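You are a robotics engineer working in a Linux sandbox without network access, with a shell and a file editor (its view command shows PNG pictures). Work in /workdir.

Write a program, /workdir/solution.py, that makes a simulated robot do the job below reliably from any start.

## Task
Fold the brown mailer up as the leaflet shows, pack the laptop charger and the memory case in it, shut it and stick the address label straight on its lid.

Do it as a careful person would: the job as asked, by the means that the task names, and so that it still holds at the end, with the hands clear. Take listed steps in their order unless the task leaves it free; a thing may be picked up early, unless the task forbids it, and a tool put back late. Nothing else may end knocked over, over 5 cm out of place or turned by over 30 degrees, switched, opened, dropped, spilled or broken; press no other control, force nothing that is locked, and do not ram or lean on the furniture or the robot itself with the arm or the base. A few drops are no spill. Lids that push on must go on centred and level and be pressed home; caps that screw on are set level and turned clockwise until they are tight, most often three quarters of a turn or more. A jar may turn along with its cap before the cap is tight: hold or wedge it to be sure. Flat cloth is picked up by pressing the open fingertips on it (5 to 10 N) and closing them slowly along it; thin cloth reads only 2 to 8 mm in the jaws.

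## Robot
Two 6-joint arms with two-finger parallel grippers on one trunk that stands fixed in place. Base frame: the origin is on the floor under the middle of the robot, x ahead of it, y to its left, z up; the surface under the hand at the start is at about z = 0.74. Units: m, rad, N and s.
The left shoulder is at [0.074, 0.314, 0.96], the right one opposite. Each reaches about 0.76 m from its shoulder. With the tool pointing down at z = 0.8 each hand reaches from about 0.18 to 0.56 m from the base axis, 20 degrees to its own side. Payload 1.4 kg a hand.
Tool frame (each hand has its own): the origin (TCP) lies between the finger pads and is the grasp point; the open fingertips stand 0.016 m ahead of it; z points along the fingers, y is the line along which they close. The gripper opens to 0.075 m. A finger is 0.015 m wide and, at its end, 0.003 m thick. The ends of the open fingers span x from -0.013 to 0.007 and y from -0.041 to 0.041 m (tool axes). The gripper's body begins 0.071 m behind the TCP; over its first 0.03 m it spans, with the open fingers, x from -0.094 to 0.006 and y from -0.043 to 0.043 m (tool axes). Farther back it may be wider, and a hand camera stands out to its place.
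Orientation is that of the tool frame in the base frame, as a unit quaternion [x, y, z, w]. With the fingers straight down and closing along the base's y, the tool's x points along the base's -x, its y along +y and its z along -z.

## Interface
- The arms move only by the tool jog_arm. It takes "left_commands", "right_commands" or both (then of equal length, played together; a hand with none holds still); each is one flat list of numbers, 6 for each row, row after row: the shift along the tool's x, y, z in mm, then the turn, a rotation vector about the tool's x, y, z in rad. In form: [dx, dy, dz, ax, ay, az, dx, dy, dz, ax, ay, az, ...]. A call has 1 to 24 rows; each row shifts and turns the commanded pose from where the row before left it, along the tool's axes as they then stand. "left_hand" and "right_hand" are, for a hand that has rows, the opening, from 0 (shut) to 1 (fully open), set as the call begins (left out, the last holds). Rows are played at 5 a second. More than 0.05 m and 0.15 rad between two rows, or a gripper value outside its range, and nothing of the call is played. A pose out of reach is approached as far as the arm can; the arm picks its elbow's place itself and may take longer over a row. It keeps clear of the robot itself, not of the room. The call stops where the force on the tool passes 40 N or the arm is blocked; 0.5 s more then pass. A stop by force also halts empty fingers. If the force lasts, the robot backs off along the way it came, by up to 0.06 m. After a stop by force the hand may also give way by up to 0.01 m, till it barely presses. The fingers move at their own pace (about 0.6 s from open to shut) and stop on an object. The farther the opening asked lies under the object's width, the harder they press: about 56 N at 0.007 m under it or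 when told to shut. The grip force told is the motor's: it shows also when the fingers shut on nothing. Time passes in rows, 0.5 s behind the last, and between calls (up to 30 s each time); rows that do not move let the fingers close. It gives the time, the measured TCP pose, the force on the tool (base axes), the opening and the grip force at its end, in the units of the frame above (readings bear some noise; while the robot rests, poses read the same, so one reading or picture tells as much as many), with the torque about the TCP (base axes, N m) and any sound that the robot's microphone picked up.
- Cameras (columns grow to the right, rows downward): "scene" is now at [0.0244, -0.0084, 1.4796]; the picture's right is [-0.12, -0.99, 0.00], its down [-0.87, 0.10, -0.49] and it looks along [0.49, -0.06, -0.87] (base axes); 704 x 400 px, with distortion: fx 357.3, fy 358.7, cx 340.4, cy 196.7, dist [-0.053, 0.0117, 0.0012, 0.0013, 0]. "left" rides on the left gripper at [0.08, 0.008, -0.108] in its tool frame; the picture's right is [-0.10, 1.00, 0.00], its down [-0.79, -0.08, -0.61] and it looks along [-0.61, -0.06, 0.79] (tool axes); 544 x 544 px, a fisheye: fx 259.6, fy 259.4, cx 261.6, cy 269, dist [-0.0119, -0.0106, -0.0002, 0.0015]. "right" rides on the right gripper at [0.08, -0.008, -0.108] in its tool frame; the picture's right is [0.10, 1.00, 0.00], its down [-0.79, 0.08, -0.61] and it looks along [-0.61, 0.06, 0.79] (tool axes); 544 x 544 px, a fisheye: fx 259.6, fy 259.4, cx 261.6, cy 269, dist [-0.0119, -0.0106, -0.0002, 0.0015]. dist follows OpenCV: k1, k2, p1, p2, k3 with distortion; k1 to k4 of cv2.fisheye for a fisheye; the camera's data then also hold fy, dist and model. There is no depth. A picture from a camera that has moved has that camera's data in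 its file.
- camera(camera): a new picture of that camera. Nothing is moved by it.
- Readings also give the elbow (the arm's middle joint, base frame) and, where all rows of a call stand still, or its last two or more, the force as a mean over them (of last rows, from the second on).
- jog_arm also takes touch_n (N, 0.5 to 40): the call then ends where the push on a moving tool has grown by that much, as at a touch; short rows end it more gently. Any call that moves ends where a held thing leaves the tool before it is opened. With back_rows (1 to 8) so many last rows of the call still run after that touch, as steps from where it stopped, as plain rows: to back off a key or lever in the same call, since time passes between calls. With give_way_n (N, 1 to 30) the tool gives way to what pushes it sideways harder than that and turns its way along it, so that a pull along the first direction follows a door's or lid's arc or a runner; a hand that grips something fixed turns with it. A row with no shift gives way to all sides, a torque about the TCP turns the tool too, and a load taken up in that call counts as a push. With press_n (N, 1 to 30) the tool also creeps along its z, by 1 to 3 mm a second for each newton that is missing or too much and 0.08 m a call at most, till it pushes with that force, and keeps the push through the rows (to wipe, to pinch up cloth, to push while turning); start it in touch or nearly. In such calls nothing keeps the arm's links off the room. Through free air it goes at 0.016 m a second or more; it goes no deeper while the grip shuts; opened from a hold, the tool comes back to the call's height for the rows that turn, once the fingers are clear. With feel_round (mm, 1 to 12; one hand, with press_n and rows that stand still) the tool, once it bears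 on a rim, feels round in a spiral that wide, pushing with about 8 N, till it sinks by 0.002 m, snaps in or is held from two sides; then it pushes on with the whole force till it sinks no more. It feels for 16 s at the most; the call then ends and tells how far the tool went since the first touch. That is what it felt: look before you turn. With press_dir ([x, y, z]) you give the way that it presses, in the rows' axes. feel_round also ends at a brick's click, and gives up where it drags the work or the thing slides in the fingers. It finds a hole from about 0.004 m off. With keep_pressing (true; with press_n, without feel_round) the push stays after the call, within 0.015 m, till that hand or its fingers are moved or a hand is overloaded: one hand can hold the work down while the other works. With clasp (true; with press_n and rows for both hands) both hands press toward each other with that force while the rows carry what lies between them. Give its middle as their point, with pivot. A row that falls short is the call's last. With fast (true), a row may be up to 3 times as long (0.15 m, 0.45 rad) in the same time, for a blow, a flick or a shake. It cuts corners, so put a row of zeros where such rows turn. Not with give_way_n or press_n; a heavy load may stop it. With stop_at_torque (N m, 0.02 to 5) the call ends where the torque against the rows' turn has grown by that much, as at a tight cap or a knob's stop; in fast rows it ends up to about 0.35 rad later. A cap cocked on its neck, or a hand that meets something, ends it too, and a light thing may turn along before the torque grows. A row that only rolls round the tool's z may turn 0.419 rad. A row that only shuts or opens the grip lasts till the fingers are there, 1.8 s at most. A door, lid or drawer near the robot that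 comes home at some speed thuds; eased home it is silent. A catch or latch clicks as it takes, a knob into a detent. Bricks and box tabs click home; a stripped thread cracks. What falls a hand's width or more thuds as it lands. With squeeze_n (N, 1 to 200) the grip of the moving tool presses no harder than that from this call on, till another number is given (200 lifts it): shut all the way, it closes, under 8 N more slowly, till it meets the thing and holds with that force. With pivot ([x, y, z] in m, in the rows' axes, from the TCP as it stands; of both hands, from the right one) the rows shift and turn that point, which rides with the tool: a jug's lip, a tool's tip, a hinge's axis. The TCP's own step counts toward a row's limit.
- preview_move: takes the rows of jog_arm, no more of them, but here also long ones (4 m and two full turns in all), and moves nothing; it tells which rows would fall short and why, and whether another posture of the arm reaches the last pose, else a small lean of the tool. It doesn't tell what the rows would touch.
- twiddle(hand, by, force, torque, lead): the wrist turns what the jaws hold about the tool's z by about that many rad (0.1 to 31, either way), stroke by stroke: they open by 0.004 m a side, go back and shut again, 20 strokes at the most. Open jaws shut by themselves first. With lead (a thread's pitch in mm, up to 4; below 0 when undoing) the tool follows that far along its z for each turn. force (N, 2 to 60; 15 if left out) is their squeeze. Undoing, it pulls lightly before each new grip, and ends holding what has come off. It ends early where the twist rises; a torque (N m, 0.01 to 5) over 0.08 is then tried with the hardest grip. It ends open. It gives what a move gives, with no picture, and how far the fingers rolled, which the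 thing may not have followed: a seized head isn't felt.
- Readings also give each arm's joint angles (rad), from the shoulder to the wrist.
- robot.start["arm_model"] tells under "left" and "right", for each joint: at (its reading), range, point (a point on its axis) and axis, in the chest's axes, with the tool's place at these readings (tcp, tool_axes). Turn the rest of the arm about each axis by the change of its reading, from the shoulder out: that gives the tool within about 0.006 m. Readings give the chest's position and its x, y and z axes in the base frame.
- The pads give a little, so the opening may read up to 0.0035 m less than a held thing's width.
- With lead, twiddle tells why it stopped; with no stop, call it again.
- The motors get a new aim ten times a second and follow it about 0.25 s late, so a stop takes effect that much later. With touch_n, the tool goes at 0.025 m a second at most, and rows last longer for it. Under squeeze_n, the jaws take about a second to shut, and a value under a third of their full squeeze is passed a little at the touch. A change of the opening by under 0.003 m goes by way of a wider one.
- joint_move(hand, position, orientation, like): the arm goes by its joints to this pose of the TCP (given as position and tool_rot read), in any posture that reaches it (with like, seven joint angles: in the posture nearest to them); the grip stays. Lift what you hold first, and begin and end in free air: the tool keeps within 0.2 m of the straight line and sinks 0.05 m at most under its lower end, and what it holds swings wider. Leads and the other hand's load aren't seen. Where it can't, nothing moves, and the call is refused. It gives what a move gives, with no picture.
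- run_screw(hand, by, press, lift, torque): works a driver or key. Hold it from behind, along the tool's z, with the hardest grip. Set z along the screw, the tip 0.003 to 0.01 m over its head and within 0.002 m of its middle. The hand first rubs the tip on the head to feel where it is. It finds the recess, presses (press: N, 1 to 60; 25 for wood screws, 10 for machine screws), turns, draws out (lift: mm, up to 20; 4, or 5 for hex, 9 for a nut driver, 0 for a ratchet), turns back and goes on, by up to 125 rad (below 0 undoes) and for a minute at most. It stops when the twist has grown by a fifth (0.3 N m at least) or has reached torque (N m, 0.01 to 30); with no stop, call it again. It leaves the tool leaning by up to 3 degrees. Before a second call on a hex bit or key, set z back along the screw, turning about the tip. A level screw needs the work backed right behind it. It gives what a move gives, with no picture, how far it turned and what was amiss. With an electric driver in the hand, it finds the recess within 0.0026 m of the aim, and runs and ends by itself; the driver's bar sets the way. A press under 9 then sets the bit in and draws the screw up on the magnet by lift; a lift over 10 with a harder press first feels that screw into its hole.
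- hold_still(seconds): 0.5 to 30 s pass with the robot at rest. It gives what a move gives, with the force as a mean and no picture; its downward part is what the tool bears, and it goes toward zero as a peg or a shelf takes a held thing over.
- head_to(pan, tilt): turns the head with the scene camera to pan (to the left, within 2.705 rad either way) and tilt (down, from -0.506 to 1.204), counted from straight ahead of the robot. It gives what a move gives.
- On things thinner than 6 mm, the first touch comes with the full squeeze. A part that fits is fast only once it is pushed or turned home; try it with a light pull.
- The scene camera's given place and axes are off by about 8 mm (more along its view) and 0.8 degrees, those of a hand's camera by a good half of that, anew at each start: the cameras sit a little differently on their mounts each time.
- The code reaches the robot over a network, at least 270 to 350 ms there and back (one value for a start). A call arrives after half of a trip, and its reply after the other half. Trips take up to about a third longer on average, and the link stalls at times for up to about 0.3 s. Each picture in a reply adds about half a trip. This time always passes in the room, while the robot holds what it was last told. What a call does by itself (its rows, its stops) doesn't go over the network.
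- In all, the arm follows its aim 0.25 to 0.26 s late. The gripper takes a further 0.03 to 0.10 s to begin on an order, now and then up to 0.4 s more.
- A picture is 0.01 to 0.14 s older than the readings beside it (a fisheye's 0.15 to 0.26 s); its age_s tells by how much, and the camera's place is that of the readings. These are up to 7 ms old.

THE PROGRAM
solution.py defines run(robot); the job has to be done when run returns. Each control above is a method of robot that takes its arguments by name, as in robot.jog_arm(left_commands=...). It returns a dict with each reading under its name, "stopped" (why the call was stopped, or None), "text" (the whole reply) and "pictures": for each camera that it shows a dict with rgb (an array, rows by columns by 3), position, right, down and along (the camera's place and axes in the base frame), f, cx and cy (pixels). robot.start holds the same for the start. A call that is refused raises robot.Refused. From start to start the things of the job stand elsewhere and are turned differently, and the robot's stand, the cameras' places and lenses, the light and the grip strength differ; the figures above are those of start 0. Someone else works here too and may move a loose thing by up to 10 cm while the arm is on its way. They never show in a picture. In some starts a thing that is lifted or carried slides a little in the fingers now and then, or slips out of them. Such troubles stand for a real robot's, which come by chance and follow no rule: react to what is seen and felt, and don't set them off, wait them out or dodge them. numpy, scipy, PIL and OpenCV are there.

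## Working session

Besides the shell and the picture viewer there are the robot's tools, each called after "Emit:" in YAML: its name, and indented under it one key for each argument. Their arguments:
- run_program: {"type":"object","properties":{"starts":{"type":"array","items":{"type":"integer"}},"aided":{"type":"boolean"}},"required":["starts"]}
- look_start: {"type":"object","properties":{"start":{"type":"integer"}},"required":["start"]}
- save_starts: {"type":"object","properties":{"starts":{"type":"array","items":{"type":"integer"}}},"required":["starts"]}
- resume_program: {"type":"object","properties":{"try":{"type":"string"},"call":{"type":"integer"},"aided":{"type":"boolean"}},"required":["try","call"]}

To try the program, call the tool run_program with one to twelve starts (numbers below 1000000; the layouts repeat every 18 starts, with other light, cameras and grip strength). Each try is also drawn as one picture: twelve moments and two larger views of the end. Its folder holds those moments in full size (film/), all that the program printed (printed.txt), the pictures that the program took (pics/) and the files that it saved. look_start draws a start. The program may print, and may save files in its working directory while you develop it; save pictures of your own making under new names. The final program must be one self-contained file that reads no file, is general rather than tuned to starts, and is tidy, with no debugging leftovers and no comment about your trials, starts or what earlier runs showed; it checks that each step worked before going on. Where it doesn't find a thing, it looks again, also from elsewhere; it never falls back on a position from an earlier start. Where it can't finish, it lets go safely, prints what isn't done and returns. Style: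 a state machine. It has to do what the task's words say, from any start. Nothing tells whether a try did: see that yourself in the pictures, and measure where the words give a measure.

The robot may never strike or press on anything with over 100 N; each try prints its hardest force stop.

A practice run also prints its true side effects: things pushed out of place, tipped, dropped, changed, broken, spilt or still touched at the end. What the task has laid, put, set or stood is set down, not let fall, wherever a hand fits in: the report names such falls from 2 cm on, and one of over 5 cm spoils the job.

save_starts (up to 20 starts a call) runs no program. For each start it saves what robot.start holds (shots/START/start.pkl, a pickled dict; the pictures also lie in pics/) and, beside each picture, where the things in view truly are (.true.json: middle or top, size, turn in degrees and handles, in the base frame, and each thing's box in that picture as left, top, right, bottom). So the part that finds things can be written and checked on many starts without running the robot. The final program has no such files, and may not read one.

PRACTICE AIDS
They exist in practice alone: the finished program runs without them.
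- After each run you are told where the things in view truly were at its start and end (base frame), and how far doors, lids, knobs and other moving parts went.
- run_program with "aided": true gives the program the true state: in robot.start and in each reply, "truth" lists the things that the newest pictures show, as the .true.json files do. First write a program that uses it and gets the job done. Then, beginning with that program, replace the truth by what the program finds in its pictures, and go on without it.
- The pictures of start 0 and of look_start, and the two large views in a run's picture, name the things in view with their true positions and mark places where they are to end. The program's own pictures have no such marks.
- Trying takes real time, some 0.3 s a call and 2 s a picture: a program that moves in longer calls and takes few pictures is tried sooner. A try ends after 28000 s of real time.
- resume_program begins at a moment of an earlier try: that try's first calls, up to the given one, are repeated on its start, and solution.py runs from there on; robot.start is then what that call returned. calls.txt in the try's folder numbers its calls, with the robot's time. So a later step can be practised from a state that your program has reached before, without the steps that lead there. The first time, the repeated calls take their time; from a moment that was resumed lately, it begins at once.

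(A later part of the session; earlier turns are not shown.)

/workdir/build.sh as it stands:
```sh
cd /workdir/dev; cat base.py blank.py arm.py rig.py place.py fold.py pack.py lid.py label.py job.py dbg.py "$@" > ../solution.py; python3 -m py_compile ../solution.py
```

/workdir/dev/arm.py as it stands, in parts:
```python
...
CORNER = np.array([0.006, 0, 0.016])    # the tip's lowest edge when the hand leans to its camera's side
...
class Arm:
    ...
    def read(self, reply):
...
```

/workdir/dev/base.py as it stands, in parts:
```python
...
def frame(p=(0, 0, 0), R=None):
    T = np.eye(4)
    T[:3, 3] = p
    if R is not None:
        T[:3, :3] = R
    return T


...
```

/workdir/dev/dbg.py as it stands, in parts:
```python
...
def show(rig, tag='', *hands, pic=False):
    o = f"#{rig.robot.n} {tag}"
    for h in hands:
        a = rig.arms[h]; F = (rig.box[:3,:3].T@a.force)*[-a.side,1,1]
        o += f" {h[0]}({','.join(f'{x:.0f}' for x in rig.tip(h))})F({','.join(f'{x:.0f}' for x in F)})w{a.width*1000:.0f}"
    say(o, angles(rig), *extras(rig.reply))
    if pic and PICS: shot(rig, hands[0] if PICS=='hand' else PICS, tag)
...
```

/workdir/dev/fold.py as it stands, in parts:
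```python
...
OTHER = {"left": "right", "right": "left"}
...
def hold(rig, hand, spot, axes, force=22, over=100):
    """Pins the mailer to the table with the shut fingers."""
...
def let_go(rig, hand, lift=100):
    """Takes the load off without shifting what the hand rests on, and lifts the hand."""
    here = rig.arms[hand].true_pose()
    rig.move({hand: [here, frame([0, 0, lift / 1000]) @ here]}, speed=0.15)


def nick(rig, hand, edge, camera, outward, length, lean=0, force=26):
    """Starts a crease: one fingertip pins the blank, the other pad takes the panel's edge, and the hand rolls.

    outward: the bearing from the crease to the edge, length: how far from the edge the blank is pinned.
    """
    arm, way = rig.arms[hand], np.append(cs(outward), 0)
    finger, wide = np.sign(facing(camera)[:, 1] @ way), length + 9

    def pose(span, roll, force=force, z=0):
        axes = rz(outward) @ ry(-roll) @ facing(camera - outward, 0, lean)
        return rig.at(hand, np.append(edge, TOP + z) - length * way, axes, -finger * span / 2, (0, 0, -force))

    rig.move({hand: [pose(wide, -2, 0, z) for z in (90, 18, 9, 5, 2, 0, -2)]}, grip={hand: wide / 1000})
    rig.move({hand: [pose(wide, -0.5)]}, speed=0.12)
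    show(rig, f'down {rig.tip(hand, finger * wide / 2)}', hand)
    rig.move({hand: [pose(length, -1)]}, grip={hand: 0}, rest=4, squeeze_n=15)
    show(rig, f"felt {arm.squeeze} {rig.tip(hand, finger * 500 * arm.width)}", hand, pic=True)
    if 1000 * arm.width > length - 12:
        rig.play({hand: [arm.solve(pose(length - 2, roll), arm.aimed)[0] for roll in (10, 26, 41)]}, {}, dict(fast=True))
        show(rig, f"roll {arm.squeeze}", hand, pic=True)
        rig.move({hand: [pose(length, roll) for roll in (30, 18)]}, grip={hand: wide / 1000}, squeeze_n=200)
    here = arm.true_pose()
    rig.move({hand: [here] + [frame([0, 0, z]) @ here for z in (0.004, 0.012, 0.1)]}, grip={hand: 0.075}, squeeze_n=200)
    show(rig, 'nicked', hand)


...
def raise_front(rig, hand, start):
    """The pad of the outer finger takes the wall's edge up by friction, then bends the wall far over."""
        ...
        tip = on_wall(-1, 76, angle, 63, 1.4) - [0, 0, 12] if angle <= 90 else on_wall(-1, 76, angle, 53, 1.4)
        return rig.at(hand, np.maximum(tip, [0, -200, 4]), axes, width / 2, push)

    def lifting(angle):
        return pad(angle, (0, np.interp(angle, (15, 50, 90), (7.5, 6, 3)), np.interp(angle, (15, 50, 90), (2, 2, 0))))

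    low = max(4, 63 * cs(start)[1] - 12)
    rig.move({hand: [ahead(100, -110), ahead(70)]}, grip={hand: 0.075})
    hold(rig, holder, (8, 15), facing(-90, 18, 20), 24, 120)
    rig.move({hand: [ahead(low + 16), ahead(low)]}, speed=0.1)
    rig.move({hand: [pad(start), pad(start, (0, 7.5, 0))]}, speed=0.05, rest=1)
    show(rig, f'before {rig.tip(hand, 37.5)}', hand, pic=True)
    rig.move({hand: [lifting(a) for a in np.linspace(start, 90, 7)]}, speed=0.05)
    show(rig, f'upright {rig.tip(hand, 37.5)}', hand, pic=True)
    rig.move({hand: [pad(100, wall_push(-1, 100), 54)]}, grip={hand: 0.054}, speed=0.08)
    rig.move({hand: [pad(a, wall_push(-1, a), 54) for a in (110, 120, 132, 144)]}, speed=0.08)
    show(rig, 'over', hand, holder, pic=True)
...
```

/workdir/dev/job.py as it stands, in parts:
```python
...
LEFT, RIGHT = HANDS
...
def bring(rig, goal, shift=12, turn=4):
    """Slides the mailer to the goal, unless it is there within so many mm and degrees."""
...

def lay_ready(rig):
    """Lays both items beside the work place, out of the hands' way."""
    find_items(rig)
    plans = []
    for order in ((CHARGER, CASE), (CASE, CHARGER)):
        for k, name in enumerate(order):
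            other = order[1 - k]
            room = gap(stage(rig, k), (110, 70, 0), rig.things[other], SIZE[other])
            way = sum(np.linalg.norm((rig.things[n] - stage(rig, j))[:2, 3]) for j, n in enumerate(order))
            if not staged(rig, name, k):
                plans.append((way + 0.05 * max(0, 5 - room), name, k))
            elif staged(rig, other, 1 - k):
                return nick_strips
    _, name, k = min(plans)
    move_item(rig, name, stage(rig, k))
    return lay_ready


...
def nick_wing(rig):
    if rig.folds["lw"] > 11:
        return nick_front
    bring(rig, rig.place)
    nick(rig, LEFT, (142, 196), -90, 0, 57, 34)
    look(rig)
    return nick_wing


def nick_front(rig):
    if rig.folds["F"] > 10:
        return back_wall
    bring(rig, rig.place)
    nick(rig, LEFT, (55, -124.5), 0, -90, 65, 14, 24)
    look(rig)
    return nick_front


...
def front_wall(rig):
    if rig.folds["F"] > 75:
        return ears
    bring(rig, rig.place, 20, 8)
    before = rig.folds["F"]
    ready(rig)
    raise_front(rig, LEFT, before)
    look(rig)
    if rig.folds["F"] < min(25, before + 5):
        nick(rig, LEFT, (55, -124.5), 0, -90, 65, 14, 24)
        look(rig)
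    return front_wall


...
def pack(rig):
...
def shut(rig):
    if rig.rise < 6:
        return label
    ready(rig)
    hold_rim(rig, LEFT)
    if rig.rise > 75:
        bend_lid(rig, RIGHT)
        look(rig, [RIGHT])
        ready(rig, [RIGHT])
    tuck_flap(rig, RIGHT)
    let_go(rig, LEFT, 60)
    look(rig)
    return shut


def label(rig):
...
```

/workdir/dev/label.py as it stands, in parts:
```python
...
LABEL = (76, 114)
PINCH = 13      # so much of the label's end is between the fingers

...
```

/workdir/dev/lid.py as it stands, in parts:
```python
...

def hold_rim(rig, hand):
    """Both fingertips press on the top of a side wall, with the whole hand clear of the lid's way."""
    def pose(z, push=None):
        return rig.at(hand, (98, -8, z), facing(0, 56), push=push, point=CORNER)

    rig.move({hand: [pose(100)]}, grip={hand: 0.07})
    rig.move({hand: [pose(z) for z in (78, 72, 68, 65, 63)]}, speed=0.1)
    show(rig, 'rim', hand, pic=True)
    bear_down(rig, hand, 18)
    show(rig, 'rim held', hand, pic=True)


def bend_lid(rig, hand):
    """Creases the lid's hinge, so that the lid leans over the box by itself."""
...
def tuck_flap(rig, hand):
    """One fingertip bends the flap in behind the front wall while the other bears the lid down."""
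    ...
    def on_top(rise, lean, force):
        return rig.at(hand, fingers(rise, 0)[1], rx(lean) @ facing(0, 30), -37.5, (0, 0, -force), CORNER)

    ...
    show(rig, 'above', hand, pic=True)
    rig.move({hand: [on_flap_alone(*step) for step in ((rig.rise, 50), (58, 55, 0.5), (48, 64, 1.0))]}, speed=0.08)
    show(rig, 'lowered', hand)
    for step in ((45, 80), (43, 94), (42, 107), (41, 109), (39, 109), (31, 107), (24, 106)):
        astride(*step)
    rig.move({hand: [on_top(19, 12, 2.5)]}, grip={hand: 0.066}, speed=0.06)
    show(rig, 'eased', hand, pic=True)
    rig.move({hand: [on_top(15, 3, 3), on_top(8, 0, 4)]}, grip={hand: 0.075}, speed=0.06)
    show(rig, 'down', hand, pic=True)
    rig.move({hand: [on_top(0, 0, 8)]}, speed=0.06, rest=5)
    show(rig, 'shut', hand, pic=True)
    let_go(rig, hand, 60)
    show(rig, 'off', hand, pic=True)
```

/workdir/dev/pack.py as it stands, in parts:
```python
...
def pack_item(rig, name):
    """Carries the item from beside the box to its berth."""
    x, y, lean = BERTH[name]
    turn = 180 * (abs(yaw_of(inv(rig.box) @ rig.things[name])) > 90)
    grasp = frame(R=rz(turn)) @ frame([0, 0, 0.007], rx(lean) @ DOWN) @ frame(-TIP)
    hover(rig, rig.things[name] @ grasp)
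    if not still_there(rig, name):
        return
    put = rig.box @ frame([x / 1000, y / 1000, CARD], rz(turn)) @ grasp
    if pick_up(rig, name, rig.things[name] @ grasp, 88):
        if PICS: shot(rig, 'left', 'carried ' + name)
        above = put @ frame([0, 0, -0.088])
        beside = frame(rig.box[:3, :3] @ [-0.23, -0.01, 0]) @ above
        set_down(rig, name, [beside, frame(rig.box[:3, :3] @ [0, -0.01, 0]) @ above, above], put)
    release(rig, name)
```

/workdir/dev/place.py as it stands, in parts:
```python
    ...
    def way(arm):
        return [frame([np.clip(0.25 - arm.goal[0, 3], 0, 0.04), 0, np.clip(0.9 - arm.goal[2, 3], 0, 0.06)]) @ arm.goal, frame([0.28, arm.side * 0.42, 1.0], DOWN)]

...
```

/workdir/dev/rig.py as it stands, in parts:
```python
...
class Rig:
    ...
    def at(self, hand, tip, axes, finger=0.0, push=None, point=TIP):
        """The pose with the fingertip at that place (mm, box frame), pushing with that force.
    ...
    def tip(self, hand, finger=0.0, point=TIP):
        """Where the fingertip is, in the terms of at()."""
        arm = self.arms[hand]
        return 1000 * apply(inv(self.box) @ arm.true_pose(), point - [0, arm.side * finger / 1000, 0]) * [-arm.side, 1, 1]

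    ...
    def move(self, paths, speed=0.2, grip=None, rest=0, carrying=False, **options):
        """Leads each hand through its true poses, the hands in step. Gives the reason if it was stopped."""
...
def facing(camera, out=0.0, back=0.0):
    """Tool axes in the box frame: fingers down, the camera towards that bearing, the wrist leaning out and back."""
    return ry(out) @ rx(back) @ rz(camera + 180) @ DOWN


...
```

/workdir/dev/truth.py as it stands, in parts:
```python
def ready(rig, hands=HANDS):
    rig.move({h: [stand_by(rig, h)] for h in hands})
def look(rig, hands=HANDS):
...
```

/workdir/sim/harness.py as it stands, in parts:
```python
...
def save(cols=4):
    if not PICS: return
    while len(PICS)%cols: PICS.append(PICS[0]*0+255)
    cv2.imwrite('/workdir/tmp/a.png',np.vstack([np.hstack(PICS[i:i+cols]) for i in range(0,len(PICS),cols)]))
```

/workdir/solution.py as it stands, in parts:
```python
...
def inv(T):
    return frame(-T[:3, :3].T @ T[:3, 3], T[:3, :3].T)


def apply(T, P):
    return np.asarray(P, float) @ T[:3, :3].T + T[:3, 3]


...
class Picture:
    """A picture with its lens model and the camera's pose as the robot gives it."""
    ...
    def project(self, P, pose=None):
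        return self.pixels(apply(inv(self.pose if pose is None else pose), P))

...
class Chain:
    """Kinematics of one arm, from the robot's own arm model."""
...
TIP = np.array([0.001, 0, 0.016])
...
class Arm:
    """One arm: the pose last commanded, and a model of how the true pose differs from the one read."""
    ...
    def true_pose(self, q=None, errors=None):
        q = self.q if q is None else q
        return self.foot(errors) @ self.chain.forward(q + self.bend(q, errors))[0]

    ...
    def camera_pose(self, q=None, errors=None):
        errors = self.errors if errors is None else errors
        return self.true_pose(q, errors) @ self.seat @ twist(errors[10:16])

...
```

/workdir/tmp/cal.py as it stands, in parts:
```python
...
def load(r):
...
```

```bash
cd /workdir; cat dev/blank.py; cat sim/replica.py | head -120
```

```text
# ---------------------------------------------------------------- the mailer
# Box frame: origin on the table under the middle of the base, x to the right, y to the lid.
CARD = 0.0028
RIM = [(0, 302), (66, 302), (78, 297), (83, 285), (83, 245), (87.3, 244), (87.3, 237), (142, 221), (142, 178),
       (132, 162), (120, 146), (108, 134), (97, 128), (90, 126), (95, 123), (128, 121), (153, 107), (153, 66),
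       (161, 63), (161, 59), (230, 56.6), (230, -56.6), (161, -59), (161, -63), (153, -66), (153, -107),
       (128, -121), (95, -124.5), (11, -124.5), (8, -116), (0, -113.5)]
OUTLINE = np.array(RIM + [(-x, y) for x, y in RIM[-2:0:-1]]) / 1000
CREASES = [((-90, 61.5), (90, 61.5)), ((-90, -61.5), (90, -61.5)), ((-85, 124.3), (85, 124.3)),
           ((-80, 244), (80, 244))]
SLOTS = []
for _s in (-1, 1):
    CREASES += [((_s * 95, 68), (_s * 95, 120)), ((_s * 95, -68), (_s * 95, -120)),
                ((_s * 87.3, 132), (_s * 87.3, 232)), ((_s * 164.7, -55), (_s * 164.7, 55))]
    SLOTS += [((_s * 91.7, 22), (_s * 91.7, 43)), ((_s * 91.7, -43), (_s * 91.7, -22))]
EDGE, CREASE, SLOT = range(3)


def dots(a, b, step):
    """Points along a line in the plane, and the line's left-hand normal."""
    a, b = np.asarray(a, float), np.asarray(b, float)
    n = int(np.linalg.norm(b - a) / step)
    t = (np.arange(n)[:, None] + 0.5) / max(n, 1)
    d = unit(b - a)
    return a + t * (b - a), np.tile([-d[1], d[0]], (n, 1))


def blank_marks():
    """Points, normals and kinds of all that marks the flat blank."""
    lines = [(a, b, EDGE) for a, b in zip(OUTLINE, np.roll(OUTLINE, -1, 0))]
    lines += [(np.array(a) / 1000, np.array(b) / 1000, kind)
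              for group, kind in ((CREASES, CREASE), (SLOTS, SLOT)) for a, b in group]
    P, N, K = [], [], []
    for a, b, kind in lines:
        p, n = dots(a, b, 0.006)
        P += list(p)
        N += list(n)
        K += [kind] * len(p)
    return np.c_[P, np.full(len(P), CARD)], np.c_[N, np.zeros(len(N))], np.array(K)


def sample(image, uv):
    uv = uv.astype(np.float32)
    return cv2.remap(image, uv[..., 0], uv[..., 1], cv2.INTER_LINEAR)


def channels(rgb):
    """Brownness and brightness (both logarithmic), and where the picture is too dark to be card or table."""
    smooth = cv2.GaussianBlur(rgb.astype(np.float32), (0, 0), 0.8) + 4
    logs = np.log(smooth)
    dark = (smooth[..., 0] < 0.45 * np.percentile(smooth[..., 0], 85)).astype(np.uint8)
    dark = cv2.dilate(cv2.morphologyEx(dark, cv2.MORPH_OPEN, np.ones((5, 5))), np.ones((7, 7)))
    return logs[..., 0] - 0.5 * (logs[..., 1] + logs[..., 2]), logs.mean(2), dark.astype(np.float32)


def peak(score):
    """Place (between samples) and height of each row's maximum; nothing where it lies at the row's end."""
    j = score.argmax(1)
    inner = (j > 0) & (j < score.shape[1] - 1)
    j = np.clip(j, 1, score.shape[1] - 2)
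    a, b, c = (score[np.arange(len(j)), j + k] for k in (-1, 0, 1))
    return j + np.clip(0.5 * (a - c) / np.minimum(a - 2 * b + c, -1e-9), -1, 1), b * inner


def robust_fit(residual, n, prior, floor, rounds=6):
    """Gauss-Newton with Cauchy weights. Gives the parameters, their information matrix and the residuals."""
    x = np.zeros(n)
    for _ in range(rounds):
        r = residual(x)
        J = np.array([(residual(x + 1e-5 * e) - r) / 1e-5 for e in np.eye(n)]).T
        sigma = max(floor, 1.3 * np.median(np.abs(r)))
        w = 1 / (sigma ** 2 + r ** 2)
        H = J.T @ (J * w[:, None])
        x = x - np.linalg.solve(H + np.diag(prior), J.T @ (w * r) + prior * x)
    return x, H, residual(x)


def fit_blank(picture, camera, reaches=(0.03, 0.025, 0.018, 0.012, 0.008, 0.005, 0.004, 0.003)):
    """Refines the camera's pose in the box frame on the flat blank. Gives it, its information and the share seen."""
    P0, N, K = blank_marks()
    brown, bright, dark = channels(picture.rgb)
    for reach in reaches:
        P = P0.copy()
        P[(K == EDGE) & (((camera[:3, 3] - P) * N).sum(1) > 0), 2] = 0.0005
        s = np.arange(-reach - 0.003, reach + 0.0031, 0.0005)
        uv = picture.project(P[:, None] + s[:, None] * N[:, None], camera)
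        clear = picture.inside(uv, 6) & (sample(dark, uv) < 0.01)
        c, b = sample(brown, uv), sample(bright, uv)
        scores = [c[:, 3:-9] - c[:, 9:-3], (b[:, :-12] + b[:, 12:]) / 2 - b[:, 6:-6],
                  (c[:, :-12] + c[:, 12:]) / 2 - c[:, 6:-6]]
        score = np.choose(K[:, None], scores) * (clear[:, :-12] & clear[:, 12:])
        at, height = peak(cv2.GaussianBlur(score, (5, 1), 1))
        shown = clear[:, len(s) // 2]
        use = (height > 0.02) & shown & ((K == EDGE) | (reach < 0.01))
        if use.sum() < 30:
            return camera, np.zeros((6, 6)), 0.0
        A, n = P[use], N[use]
        seen = picture.project(A + (s[6] + 0.0005 * at[use, None]) * n, camera)
        t = picture.project(A + 1e-3 * np.cross(n, [0, 0, 1]), camera) - picture.project(A, camera)
        across = np.c_[-t[:, 1], t[:, 0]] / np.linalg.norm(t, axis=1)[:, None]
        x, H, r = robust_fit(lambda x: ((picture.project(A, camera @ twist(x)) - seen) * across).sum(1),
                             6, np.array([3e4] * 3 + [3e2] * 3), 0.5, 4)
        camera = camera @ twist(x)
    return camera, H, float((np.abs(r) < 1.0).sum() / max(shown.sum(), 150))


def find_blank(picture):
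    """The blank's pose on the table, from a picture that shows it whole, and how well it matched."""
    step = 0.004
    xs, ys = np.arange(0.0, 0.8, step), np.arange(-0.5, 0.5, step)
    view, valid = picture.top_view(frame([0, 0, TABLE]), xs, ys)
    brown, _, dark = channels(view)
    valid = valid & (dark == 0)
    brown = cv2.GaussianBlur(brown, (0, 0), 1.0)
    grad = [np.clip(cv2.Sobel(brown, cv2.CV_32F, *d) * valid, -0.25, 0.25).astype(np.float32)
            for d in ((1, 0), (0, 1))]
    best = (-np.inf, None)
    for yaw in range(-180, 180, 3):
        shape = np.zeros((181, 181), np.uint8)
        cv2.fillPoly(shape, [np.round((OUTLINE @ rz(yaw)[:2, :2].T / step + 90) * 16).astype(np.int32)], 255, shift=4)
        shape = cv2.GaussianBlur(shape.astype(np.float32) / 255, (0, 0), 1.0)
        score = sum(cv2.filter2D(g, -1, cv2.Sobel(shape, cv2.CV_32F, *d), borderType=cv2.BORDER_CONSTANT)
                    for g, d in zip(grad, ((1, 0), (0, 1))))
        row, col = np.unravel_index(score.argmax(), score.shape)
        if score[row, col] > best[0]:
            best = (score[row, col], frame([xs[col], ys[row], TABLE], rz(yaw)))
    return best[1], best[0]
"""A rough stand-in for the robot and the mailer, for designing motions (dev only)."""
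import numpy as np, mujoco, pickle, cv2, sys
from scipy.spatial import ConvexHull
from scipy.spatial.transform import Rotation as Rot
sys.path.insert(0,'/workdir')
import solution as S
K = np.array([80,80,80,30,11.5,10.0]); KD = np.array([5,5,5,1.5,1.0,0.8]); FR = np.array([0.45,0.75,0.7,0.22,0.085,0.06])
def v(a): return ' '.join(f'{x:.6g}' for x in np.ravel(a))
def quat(R): return np.roll(Rot.from_matrix(R).as_quat(),1)
def panels():
    P = [('base',None,None,None,[(-98,-61.5),(98,-61.5),(98,61.5),(-98,61.5)],0),
         ('F','base',(0,-61.5),(-1,0,0),[(-95,-61.5),(95,-61.5),(95,-124.5),(-95,-124.5)],190),
         ('B','base',(0,61.5),(1,0,0),[(-95,61.5),(95,61.5),(95,124.3),(-95,124.3)],190),
         ('L','B',(0,124.3),(1,0,0),[(-87.3,124.3),(87.3,124.3),(87.3,244),(-87.3,244)],175),
         ('T','L',(0,244),(1,0,0),[(-83,244),(83,244),(83,285),(78,297),(66,302),(-66,302),(-78,297),(-83,285)],166)]
    for n,s in (('l',-1),('r',1)):
        ax=(0,-s,0); m=lambda L,t=1:[(s*x,t*y) for x,y in L]
        ear=[(95,65),(153,66),(153,107),(128,121),(95,123)]
        P += [(n+'fe','F',(s*95,0),ax,m(ear,-1),58),(n+'be','B',(s*95,0),ax,m(ear),58),
              (n+'o','base',(s*98.3,0),ax,m([(98.3,-62),(161.3,-62),(161.3,62),(98.3,62)]),123),
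              (n+'t',n+'o',(s*161.3,0),ax,m([(161.3,-59),(168,-59),(168,59),(161.3,59)]),118),
              (n+'i',n+'t',(s*168,0),ax,m([(168,-59),(229,-56.6),(229,56.6),(168,59)]),118),
              (n+'w','L',(s*87.3,0),ax,m([(87.3,126),(97,128),(108,134),(120,146),(132,162),(142,178),(142,221),(87.3,237)]),111)]
    return P
class Refused(Exception): pass
class Sim:
    Refused = Refused
    def __init__(s, start=16, box=(0.38,0,-90), angles={}, items=None, mu=(0.45,0.4,0.6,1.2), kh=1.3, extra='', fr=1.0, charger=0.2):
        s.start = st = pickle.load(open(f'/workdir/shots/{start}/start.pkl','rb'))
        s.chain = {h:S.Chain(st,h) for h in S.HANDS}; meshes=[]; s.kh=kh
        def mesh(P):
            meshes.append(f'<mesh name="m{len(meshes)}" vertex="{v(P)}"/>'); return f'type="mesh" mesh="m{len(meshes)-1}"'
        def blk(x,y,z): return np.array([(a,b,c) for a in x for b in y for c in z],float)
        arms=''; act=''
        for bit,(h,c) in zip((1,2), s.chain.items()):
            T=c.tool; tl=lambda P: S.apply(T,np.array(P,float)/1000); col=f'contype="{bit}" conaffinity="{12+3-bit}" friction="{mu[2]}" priority="2" rgba="0.35 0.35 0.38 1"'
            def cyl(a,b,r,n=10):
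                a,b=np.array(a),np.array(b); d=S.unit(b-a); e=S.unit(np.cross(d,[0.3,0.5,0.8])); f=np.cross(d,e)
                return [p+r*(np.cos(t)*e+np.sin(t)*f) for p in (a,b) for t in np.arange(n)*2*np.pi/n]
            p=c.points; G={i:[] for i in range(6)}
            G[1]=[('upper',cyl(p[1],p[2],0.035))]; G[2]=[('fore',cyl(p[2]+[0,0,0.045],p[3],0.033))]
            G[3]=[('j4',cyl(p[3]-0.035*c.axes[3],p[3]+0.035*c.axes[3],0.03)),('j5',cyl(p[4]-0.005*c.axes[4],p[4]+0.06*c.axes[4],0.03))]
            G[4]=[('j6',cyl(tl((-44,0,-145)),tl((-44,0,-195)),0.03))]
            G[5]=[('body',tl(blk((-97,6),(-42,42),(-58,-85)))),('motor',cyl(tl((-44,0,-85)),tl((-44,0,-145)),0.029)),
                  ('camera',tl(blk((66,104),(-20,20),(-104,-142)))),('strut',tl(np.r_[blk((-20,),(-12,12),(-100,-135)),blk((70,),(-12,12),(-120,-140))]))]
            for i in range(6):
                arms+=f'<body name="{h}{i}" gravcomp="1"><inertial pos="{v(p[min(i+1,5)])}" mass="{[0.5,1,0.8,0.4,0.4,0.6][i]}" diaginertia="0.002 0.002 0.002"/><joint name="{h}{i}" pos="{v(p[i])}" axis="{v(c.axes[i])}" ref="{c.at[i]}" armature="{0.03 if i<3 else 0.004}" frictionloss="{FR[i]*fr}" damping="{KD[i]}" solimpfriction="0.999 0.9999 0.001" solreffriction="0.004 1"/>'
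                act+=f'<position joint="{h}{i}" kp="{K[i]}"/>'
                for n,P in G[i]: arms+=f'<geom name="{h[0].upper()}:{n}" {mesh(P)} {col}/>'
            arms+=f'<site name="{h}" pos="{v(T[:3,3])}" quat="{v(quat(T[:3,:3]))}"/>'
            for sg in (1,-1):
                arms+=f'<body name="{h}f{sg}" gravcomp="1"><inertial pos="{v(tl((0,0,-30)))}" mass="0.05" diaginertia="5e-5 5e-5 5e-5"/><joint name="{h}f{sg}" type="slide" axis="{v(sg*T[:3,1])}" range="0 0.0375" armature="1" damping="150"/>'
                lev=[(16,-4,3,3),(0,-18,4,3.5),(-12,-29,7,5),(-57,-85,24,16)]
                for k,(a,b) in enumerate(zip(lev,lev[1:])):
                    P=[(x,sg*y,z) for z,x0,t,t0 in (a,b) for x,y in ((6,0.2),(6,t),(x0,0.2),(x0,t0))]
                    arms+=f'<geom name="{h[0].upper()}:f{"+" if sg>0 else "-"}{k}" {mesh(tl(P))} {col}/>'
                P=[(x,sg*y,z) for x,z in ((5.8,15.7),(-3.8,15.7),(-17,0),(-17,-20),(5.8,-20)) for y in (0,1)]
                arms+=f'<geom name="{h[0].upper()}:pad{"+" if sg>0 else "-"}" {mesh(tl(P))} '+col.replace(f'friction="{mu[2]}"',f'friction="{mu[3]}"')+'/></body>'
            arms+='</body>'*6
            act+=f'<position name="{h}g" joint="{h}f1" kp="32000" forcerange="-112 112"/>'
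        P=panels(); s.names=[p[0] for p in P[1:]]; s.k=np.array([p[5] for p in P[1:]])/1000*kh
        def body(n):
            _,par,pt,ax,poly,ln=[p for p in P if p[0]==n][0]
            o=f'<body name="{n}"'+(f' pos="{box[0]} {box[1]} 0.74" quat="{v(quat(S.rz(box[2])))}"><freejoint name="box"/>' if par is None else f'><joint name="{n}" pos="{pt[0]/1000} {pt[1]/1000} 0.0014" axis="{v(ax)}" stiffness="{ln/1000*kh}" damping="{ln/1000*0.03}" armature="3e-5" range="-1.6 3.1"/>')
            o+=f'<geom name="{n}" {mesh([(x/1000,y/1000,z) for x,y in poly for z in (0,0.0028)])} density="170" contype="4" conaffinity="15" friction="{mu[1]}" rgba="0.75 0.56 0.36 1"/>'
            return o+''.join(body(p[0]) for p in P if p[1]==n)+'</body>'
        it=''
        B=S.frame([box[0],box[1],0.74],S.rz(box[2]))
        for (n,sz,m,rgb),pose in zip((('charger',(105,44,22),charger,'0.1 0.1 0.1'),('case',(82,42,16),0.03,'0.2 0.4 0.8')), items or []):
            T=B@S.frame(np.r_[pose[:2],sz[2]/2+3]/1000,S.rz(pose[2]))
            it+=f'<body name="{n}" pos="{v(T[:3,3])}" quat="{v(quat(T[:3,:3]))}"><freejoint/><geom name="{n}" type="box" size="{v(np.array(sz)/2000)}" mass="{m}" contype="4" conaffinity="15" friction="0.5" rgba="{rgb} 1"/></body>'
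        bx=body('base')
        xml=f'''<mujoco><compiler angle="radian"/><option timestep="0.001" integrator="implicitfast" cone="elliptic" impratio="20" iterations="30" tolerance="1e-7"/>
<default><geom solref="0.003 1" solimp="0.98 0.998 0.0005"/></default><asset>{''.join(meshes)}</asset><worldbody>
<geom name="table" type="plane" size="1 1 0.1" pos="0 0 0.74" contype="8" conaffinity="7" friction="{mu[0]}" priority="1"/>
<geom name="platform" type="box" size="0.115 0.26 0.1" pos="0.045 0 0.79" contype="8" conaffinity="3" rgba="0.3 0.3 0.3 1"/>
{extra}{arms}{bx}{it}</worldbody><equality>{''.join(f'<joint joint1="{h}f1" joint2="{h}f-1" solref="0.003 1" solimp="0.99 0.999 0.001"/>' for h in S.HANDS)}</equality><actuator>{act}</actuator></mujoco>'''
        s.m=m=mujoco.MjModel.from_xml_string(xml); s.d=d=mujoco.MjData(m)
        s.qa={h:np.array([m.joint(f'{h}{i}').qposadr[0] for i in range(6)]) for h in S.HANDS}
        s.ha=np.array([m.joint(n).qposadr[0] for n in s.names]); s.ca={'left':0,'right':7}
        s.rest=np.zeros(len(s.ha)); s.locked={}; s.sounds=[]
        for n,a in angles.items():
            a=a if isinstance(a,tuple) else (a,a); i=s.names.index(n); d.qpos[s.ha[i]]=np.radians(a[0]); s.rest[i]=np.radians(a[1])
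        s.cmd={}; s.q={}; s.w={}; s.wf={}; s.qf={}; s.touch={}; s.frames=[]; s.film=0; s.near=1; s.sq={}
        for h,c in s.chain.items():
            s.place(h, S.frame([0.3,0.36*(1 if h=='left' else -1),0.98],S.DOWN))
        mujoco.mj_forward(m,d); s.gname=[m.geom(i).name for i in range(m.ngeom)]
        s.run(0.3); s.touch={}
        s.start=dict(st); s.start.update({k:x for k,x in s.reply().items() if k!='pictures'})
    def place(s,h,T,w=0.075):
        c=s.chain[h]; s.q[h]=c.inverse(T,c.at)[0]; s.qf[h]=s.q[h].copy(); s.cmd[h]=c.forward(s.q[h])[0]; s.d.qpos[s.qa[h]]=s.q[h]; s.w[h]=s.wf[h]=w
        for sg in (1,-1): s.d.qpos[s.m.joint(f'{h}f{sg}').qposadr[0]]=w/2
    def angles(s): return dict(zip(s.names,np.degrees(s.d.qpos[s.ha])))
    def boxpose(s):
        b=s.d.body('base'); return S.frame(b.xpos,b.xmat.reshape(3,3))
    def force(s,h):
        c=s.chain[h]; q=s.d.qpos[s.qa[h]]; T,P,A=c.forward(q); J=np.c_[np.cross(A,T[:3,3]-P),A]
        return -np.linalg.solve(J.T@J+1e-6*np.eye(6), J.T@(K*(s.qf[h]-q)-KD*s.d.qvel[s.qa[h]]))
    def run(s,seconds,targets={}):
        m,d=s.m,s.d; n=max(1,int(round(seconds/0.01))); q0=dict(s.q); f6=np.zeros(6)
        for i in range(n):
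            for h in S.HANDS:
                if h in targets: s.q[h]=q0[h]+(targets[h]-q0[h])*(i+1)/n
                s.qf[h]+= (s.q[h]-s.qf[h])*0.06; s.wf[h]+=np.clip(s.w[h]-s.wf[h],-0.00125,0.00125)
                d.ctrl[s.ca[h]:s.ca[h]+6]=s.qf[h]; d.ctrl[s.ca[h]+6]=s.wf[h]/2
            a=d.qpos[s.ha]; y=np.radians(14); s.rest=np.clip(s.rest,0.59*(a-y),0.59*(a+y)+s.back(a)); m.qpos_spring[s.ha]=s.rest
            for n_ in 'lr':
                i0=s.names.index(n_+'o')
                tip=S.apply(S.inv(s.boxpose())@S.frame(d.body(n_+'i').xpos,d.body(n_+'i').xmat.reshape(3,3)),[0.23*(1 if n_=='r' else -1),0,0.0014])
                if n_ not in s.locked and abs(tip[0])>0.0895 and abs(tip[0])<0.1 and tip[2]<0.006 and a[i0]>1:
                    s.locked[n_]=1; s.sounds.append('click'); m.jnt_stiffness[[m.joint(n_+k).id for k in 'oti']]=30; m.dof_damping[[m.joint(n_+k).dofadr[0] for k in 'oti']]=0.3
                if n_ in s.locked: m.qpos_spring[s.ha[i0:i0+3]]=np.pi/2
            mujoco.mj_step(m,d,10)
            if i%5==0:
                for j in range(d.ncon):
                    g=sorted((s.gname[d.contact[j].geom1],s.gname[d.contact[j].geom2]))
                    if ':' in g[0] or ':' in g[1]:
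                        mujoco.mj_contactForce(m,d,j,f6); k='~'.join(g); s.touch[k]=max(s.touch.get(k,0),f6[0])
    def back(s,a): return np.where(s.rest>0.1,np.maximum(0,a+0.6-0.59*(a+0.244)),0)
    def reply(s,stopped=None):
```

```bash
cd /workdir; python3 - <<'E'
import re
def sub(f,a,b,n=1):
    s=open(f).read(); assert s.count(a)>=1,(f,a); open(f,'w').write(s.replace(a,b) if n==0 else s.replace(a,b,n))
sub('dev/job.py','''    if rig.folds["F"] > 10:
        return back_wall
    bring(rig, rig.place)
    nick(rig, LEFT, (55, -124.5), 0, -90, 65, 14, 24)
    look(rig)
    return nick_front
''','''    if rig.folds["F"] > 16:
        return back_wall
    bring(rig, frame([0.013, 0, 0]) @ rig.place, 7)
    nick(rig, LEFT, (50, -124.5), 0, -90, 65, 24)
    look(rig)
    return nick_front
''')
sub('dev/job.py','''    if rig.folds["F"] < min(25, before + 5):
        nick(rig, LEFT, (55, -124.5), 0, -90, 65, 14, 24)
        look(rig)
    return front_wall
''','''    return nick_front if rig.folds["F"] < 17 else front_wall
''')
sub('dev/job.py','''    before = rig.folds["F"]
    ready(rig)
    raise_front(rig, LEFT, before)''','''    ready(rig)
    raise_front(rig, LEFT, rig.folds["F"])''')
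sub('dev/job.py','nick(rig, LEFT, (142, 196), -90, 0, 57, 34)','nick(rig, LEFT, (142, 196), -90, 0, 57, lean=34)')
sub('dev/fold.py','length, lean=0, force=26):','length, force=26, lean=0):')
sub('dev/fold.py','hold(rig, holder, (8, 15), facing(-90, 18, 20), 24, 120)','hold(rig, holder, (8, 15), facing(-90, 18, 20), 21, 120)')
sub('dev/pack.py','''        beside = frame(rig.box[:3, :3] @ [-0.23, -0.01, 0]) @ above
''','''        beside = frame(rig.box[:3, :3] @ [-0.275 - x / 1000, -0.01, 0]) @ above
''')
sub('dev/lid.py','''def hold_rim(rig, hand):
    """Both fingertips press on the top of a side wall, with the whole hand clear of the lid's way."""
    def pose(z, push=None):
        return rig.at(hand, (98, -8, z), facing(0, 56), push=push, point=CORNER)
''','''def hold_rim(rig, hand, x=95):
    """Both fingertips press on the top of a side wall, with the whole hand clear of the lid's way. Tells whether they stay there."""
    def pose(z):
        return rig.at(hand, (x, -8, z), facing(0, 56), point=CORNER)
''')
sub('dev/lid.py','''    show(rig, 'rim held', hand, pic=True)
''','''    show(rig, 'rim held', hand, pic=True)
    return rig.tip(hand, point=CORNER)[2] > 55
''')
sub('dev/lid.py','''    show(rig, 'down', hand, pic=True)
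    rig.move({hand: [on_top(0, 0, 8)]}, speed=0.06, rest=5)
''','''    show(rig, 'down', hand, pic=True)
    let_go(rig, OTHER[hand], 60)
    rig.move({hand: [on_top(0, 0, 8)]}, speed=0.06, rest=5)
''')
sub('dev/job.py','''    hold_rim(rig, LEFT)
    if rig.rise > 75:
        bend_lid(rig, RIGHT)
        look(rig, [RIGHT])
        ready(rig, [RIGHT])
    tuck_flap(rig, RIGHT)
    let_go(rig, LEFT, 60)
    look(rig)
''','''    if not hold_rim(rig, LEFT):
        let_go(rig, LEFT, 90)
        look(rig)
        return shut
    if rig.rise > 75:
        bend_lid(rig, RIGHT)
        look(rig, [RIGHT])
        ready(rig, [RIGHT])
    tuck_flap(rig, RIGHT)
    look(rig)
''')
sub('dev/label.py','PINCH = 13 ','PINCH = 16 ')
E
cat > dev/x.py <<'E'
RESUME = '/workdir/runs/067_start*/cp_label1.pkl'; PICS = 'hand'
def go(rig):
    label(rig)
E
./build.sh truth.py x.py; grep -n "label" runs/067_start9/printed.txt | head
```

```text
(no output)
```

Emit:
resume_program:
  try: "runs/067_start9"
  call: 416
  aided: true

```text
start 9: the program ran to its end; ended at 1088 s after 57 calls; force stops 1, the hardest at 40 N; side effects: none; picture: runs/068_start9/film.png
truly, at the start (base frame, m): brown mailer middle [0.329, -0.032, 0.741], turned -98.0 degrees; laptop charger middle [0.198, 0.213, 0.751], turned -81.0 degrees; brown mailer inside top [0.332, -0.033, 0.743], turned -98.0 degrees; memory case middle [0.336, 0.338, 0.748], turned -9.0 degrees; address label middle [0.417, -0.379, 0.815], turned -112.0 degrees; brown mailer right outer wall middle [0.31, -0.161, 0.742], turned to -0.0 degrees (shut 90.0, open 0.0); brown mailer left wall top middle [0.352, 0.131, 0.741], turned to 0.0 degrees (shut 90.0, open 0.0); brown mailer left inner wall middle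 [0.357, 0.165, 0.741], turned to 0.0 degrees (shut 90.0, open 0.0); brown mailer left outer wall middle [0.347, 0.097, 0.741], turned to -0.0 degrees (shut 90.0, open 0.0); brown mailer left front ear middle [0.255, 0.102, 0.742], turned to -0.0 degrees (shut 90.0, open 0.0); brown mailer right wall top middle [0.305, -0.195, 0.742], turned to 0.0 degrees (shut 90.0, open 0.0); brown mailer right front ear middle [0.22, -0.14, 0.742], turned to -0.0 degrees (shut 90.0, open 0.0); brown mailer right back ear middle [0.402, -0.166, 0.741], turned to 0.0 degrees (shut 90.0, open 0.0); brown mailer right inner wall middle [0.3, -0.229, 0.741], turned to 0.0 degrees (shut 90.0, open 0.0); brown mailer front wall middle [0.237, -0.019, 0.742], turned to 0.0 degrees (shut 90.0, open 0.0); brown mailer back wall middle [0.421, -0.045, 0.741], turned to 0.0 degrees (shut 90.0, open 0.0)
truly, at the end (base frame, m): address label middle [0.417, -0.378, 0.815], turned -112.0 degrees; red plug middle [0.219, 0.465, 0.745], turned -90.0 degrees; red lead middle [0.37, 0.465, 0.743]; label feeder middle [0.441, -0.388, 0.777], turned -112.0 degrees; yellow plug middle [0.218, 0.575, 0.746], turned -90.0 degrees; yellow lead middle [0.37, 0.575, 0.743]; orange plug middle [0.22, 0.63, 0.744], turned -90.0 degrees; new keyboard middle [0.36, -0.615, 0.751], turned 0.0 degrees; orange lead middle [0.37, 0.628, 0.743]; red plug middle [0.522, 0.465, 0.745], turned -90.0 degrees; brown mailer left wall top middle [0.396, 0.113, 0.805], turned to 78.9 degrees (shut 90.0, open 0.0); yellow plug middle [0.522, 0.575, 0.746], turned -90.0 degrees; brown mailer left outer wall middle [0.395, 0.117, 0.773], turned to 89.7 degrees (shut 90.0, open 0.0); brown mailer left front ear middle [0.36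, 0.104, 0.774], turned to 89.5 degrees (shut 90.0, open 0.0); brown mailer left inner wall middle [0.397, 0.11, 0.775], turned to 100.3 degrees (shut 90.0, open 0.0); brown mailer left lid wing middle [0.399, 0.104, 0.779], turned to 93.8 degrees (shut 90.0, open 0.0)
truly, parts that move: brown mailer right outer wall turns from 90 (shut) to 0 (open) degrees: -0 at the start, -0.2 to 90.4 on the way, 89.7 at the end; brown mailer left wall top turns from 90 (shut) to 0 (open) degrees: 0 at the start, -1.3 to 80.2 on the way, 78.9 at the end; brown mailer left inner wall turns from 90 (shut) to 0 (open) degrees: 0 at the start, 0 to 127 on the way, 100.3 at the end; brown mailer left outer wall turns from 90 (shut) to 0 (open) degrees: -0 at the start, -0.1 to 92 on the way, 89.7 at the end; brown mailer left front ear turns from 90 (shut) to 0 (open) degrees: -0 at the start, -10.5 to 153.4 on the way, 89.5 at the end; brown mailer right wall top turns from 90 (shut) to 0 (open) degrees: 0 at the start, -0.4 to 83.7 on the way, 78.6 at the end; brown mailer right front ear turns from 90 (shut) to 0 (open) degrees: -0 at the start, -10.5 to 162.9 on the way, 89.5 at the end; brown mailer right back ear turns from 90 (shut) to 0 (open) degrees: 0 at the start, -0.8 to 151.2 on the way, 89.6 at the end
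```

```bash
cd /workdir; cat runs/068_start9/out.txt | cut -c1-200; ls runs/068_start9 runs/068_start9/pics
```

```text
resumed 416 959.8 960.2 0.005400000000000207
camera 0
#422 look F=85 T=88 lbe=90 lfe=90 li=100 lo=90 lt=79 lw=94 rfe=90 ri=101 ro=90 rt=79 rw=93 |420,22,-76
#426 at label r(367,-138,84)F(-5,-8,8)w30 B=91 F=85 L=91 T=88 lbe=90 lfe=90 li=100 lo=90 lt=79 lw=94 rfe=90 ri=101 ro=90 rt=79 rw=93 |420,22,-76
#428 pinched r(362,-147,73)F(-7,-6,5)w0 B=91 F=85 L=91 T=88 lbe=90 lfe=90 li=100 lo=90 lt=79 lw=94 rfe=90 ri=101 ro=90 rt=79 rw=93 |420,22,-76
#430 peeled r(388,-102,179)F(-0,1,-2)w0 B=91 F=85 L=91 T=88 lbe=90 lfe=90 li=100 lo=90 lt=79 lw=94 rfe=90 ri=101 ro=90 rt=79 rw=93 |420,22,-76
  label [388.4 -99.9  75. ] y-112.0 t0 [74. 76.]
#432 above r(20,-27,138)F(2,-1,1)w0 B=91 F=85 L=91 T=88 lbe=90 lfe=90 li=100 lo=90 lt=79 lw=94 rfe=90 ri=101 ro=90 rt=79 rw=93 |420,22,-76
  label [388.4 -99.9  75. ] y-112.0 t0 [74. 76.]
#434 touch r(21,-26,127)F(-0,-1,1)w0 B=91 F=85 L=91 T=88 lbe=90 lfe=90 li=100 lo=90 lt=79 lw=94 rfe=90 ri=101 ro=90 rt=79 rw=93 |420,22,-76
  label [388.4 -99.9  75. ] y-112.0 t0 [74. 76.]
#436 laid r(24,-54,65)F(-0,1,1)w0 B=91 F=85 L=91 T=88 lbe=90 lfe=90 li=100 lo=90 lt=79 lw=94 rbe=90 rfe=90 ri=101 ro=90 rt=79 rw=93 |420,22,-76
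  label [388.4 -99.9  75. ] y-112.0 t0 [74. 76.]
#440 pinned l(-22,-14,66)F(1,1,10)w0 B=91 F=85 L=91 T=88 lbe=90 lfe=90 li=100 lo=90 lt=79 lw=94 rbe=90 rfe=90 ri=101 ro=90 rt=79 rw=93 |420,22,-76
  label [388.4 -99.9  75. ] y-112.0 t0 [74. 76.]
#442 opened r(23,-51,70)F(0,0,-0)w8 B=91 F=85 L=91 T=88 lbe=90 lfe=90 li=100 lo=90 lt=79 lw=94 rbe=90 rfe=90 ri=101 ro=90 rt=79 rw=93 |420,22,-76
  label [388.4 -99.9  75. ] y-112.0 t0 [74. 76.]
#444 drawn r(22,-83,75)F(-0,1,-1)w8 B=91 F=85 L=91 T=88 lbe=90 lfe=90 li=100 lo=90 lt=79 lw=94 rbe=90 rfe=90 ri=101 ro=90 rt=79 rw=93 |420,22,-76
  label [388.4 -99.9  75. ] y-112.0 t0 [74. 76.]
#450 look B=91 F=85 L=91 T=88 lbe=90 lfe=90 li=100 lo=90 lt=79 lw=94 rbe=90 rfe=90 ri=101 ro=90 rt=79 rw=93 |420,21,-76
  label [387.4 -99.7  75. ] y-112.0 t0 [74. 76.]
#473 look B=91 F=85 L=91 T=88 lbe=90 lfe=90 li=100 lo=90 lt=79 lw=94 rbe=90 rfe=90 ri=101 ro=90 rt=79 rw=93 |420,21,-76
  label [386.4 -99.4  75. ] y-112.0 t0 [74. 76.]
runs/068_start9:
calls.txt
film
film.png
log.pkl
out.txt
pics
printed.txt
solution.py

runs/068_start9/pics:
470_scene.json
470_scene.png
476_scene.json
476_scene.png
481_right.json
481_right.png
483_right.json
483_right.png
485_right.json
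485_right.png
487_right.json
487_right.png
489_right.json
489_right.png
491_right.json
491_right.png
495_left.json
495_left.png
497_right.json
497_right.png
499_right.json
499_right.png
504_scene.json
504_scene.png
528_scene.json
528_scene.png
```

```bash
cd /workdir; python3 - <<'E'
from PIL import Image
d='runs/068_start9/pics/'
ims=[Image.open(d+f) for f in ('481_right.png','483_right.png','485_right.png')]
W=Image.new('RGB',(544*3,544))
for i,m in enumerate(ims): W.paste(m,(544*i,0))
W.save('tmp/a.png')
E
```

```text
(no output)
```

View /workdir/tmp/a.png

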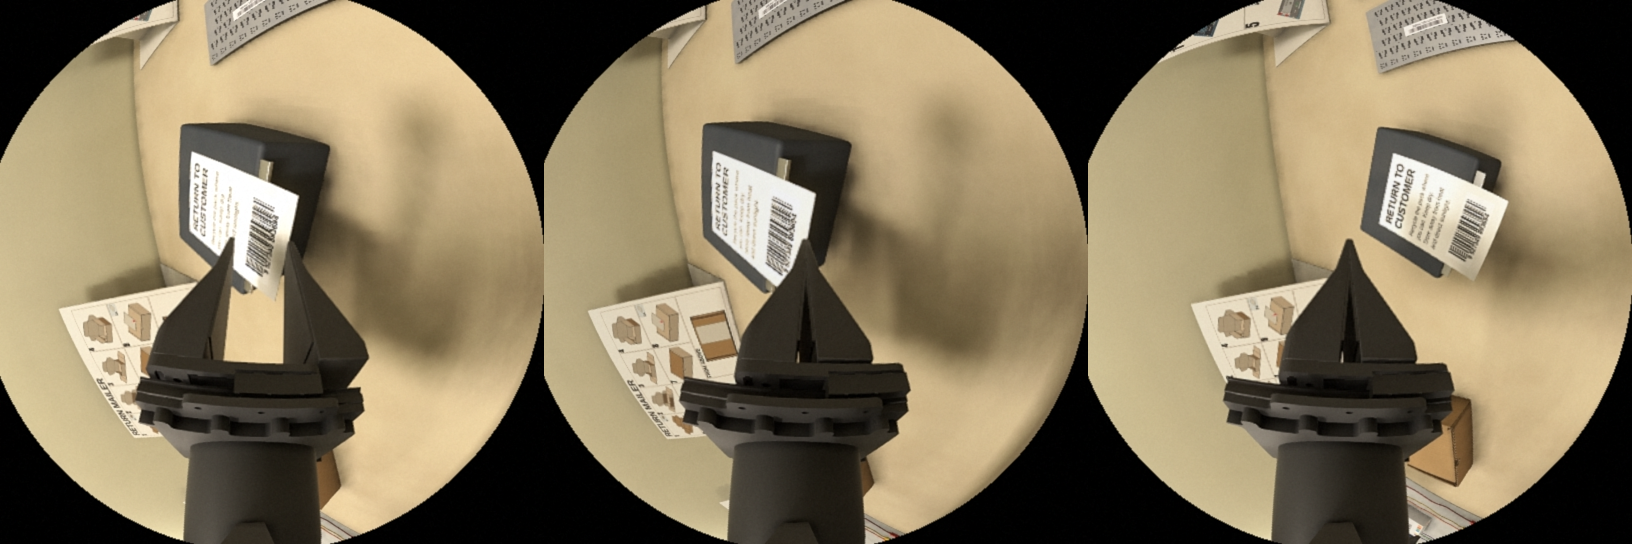

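```bash
cd /workdir; cat > tmp/l.py <<'E'
import sys,pickle; sys.path.insert(0,'/workdir')
from solution import *
d=pickle.load(open('runs/068_start9/log.pkl','rb'))
st=d['state']; 
def arm(h):
    a=Arm.__new__(Arm); a.__dict__.update(st['arms'][h]); a.chain=Chain.__new__(Chain); a.chain.__dict__.update(st['chains'][h]); return a
a=arm('right'); ims=[]
lab_=st['rig']['things']['label']
for e in [e for e in d['log'] if e['cam']=='right'][:3]:
    P=Picture(e['pic']); cam=a.camera_pose(e['q']['right']); im=P.rgb.copy()
    C=np.array([(-38,-57,0),(38,-57,0),(38,57,0),(-38,57,0)])/1000
    im=cv2.resize(im,None,fx=3,fy=3,interpolation=cv2.INTER_CUBIC)
    uv=P.project(apply(lab_,C),cam)*3+1
    cv2.polylines(im,[uv.astype(np.int32)],True,(255,0,0),1)
    T=a.true_pose(e['q']['right'])
    for s in (-1,1):
        u=P.project(apply(T,[0.006,s*e['w']['right']/2,0.016]),cam)*3+1; cv2.circle(im,tuple(u.astype(int)),3,(0,255,0),-1)
    print(e['tag'], apply(inv(lab_),apply(T,TIP))*1000, e['q']['right']*57.3)
    ims.append(im[350:1000,480:1300 if len(ims)==2 else 1000])
cv2.imwrite('tmp/a.png',np.hstack(ims)[...,::-1])
for r in d['defl']:
    if 422<r['n']<431 and r['h']=='right': print(r['n'], apply(inv(lab_),apply(a.true_pose(r['q']),TIP))*1000, apply(inv(lab_),apply(a.true_pose(r['path'][-1]),TIP))*1000, r['F'])
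E
python3 tmp/l.py
```

```text
at label [  6.1 -43.3   7.5] [  8.8   5.3 161.1 -28.8 115.  -68.2]
pinched [  7.4 -52.9  -2.8] [  9.1   5.8 161.4 -26.5 114.1 -67.9]
peeled [  2.4  -1.6 102.7] [  4.6  -8.4 143.1   1.3 112.3 -71.3]
423 [-161.2  -44.7   94.4] [-162.4  -44.2   94. ] [-6.1 -1.6 -1.6]
424 [  4.6 -64.3  67.5] [  0.9 -65.6  60. ] [0.5 0.  1.2]
425 [  6.7 -66.    7.5] [  0.9 -65.6   1. ] [-0.1  0.6  1.3]
426 [  6.1 -43.3   7.5] [  0.9 -40.6   1. ] [-8.8  2.7  7.6]
428 [  7.4 -52.9  -2.8] [  0.9 -40.6   1. ] [-7.1  5.   5.4]
430 [  2.4  -1.6 102.7] [ 0.9 -1.6 95. ] [ 0.9  0.3 -1.7]
```

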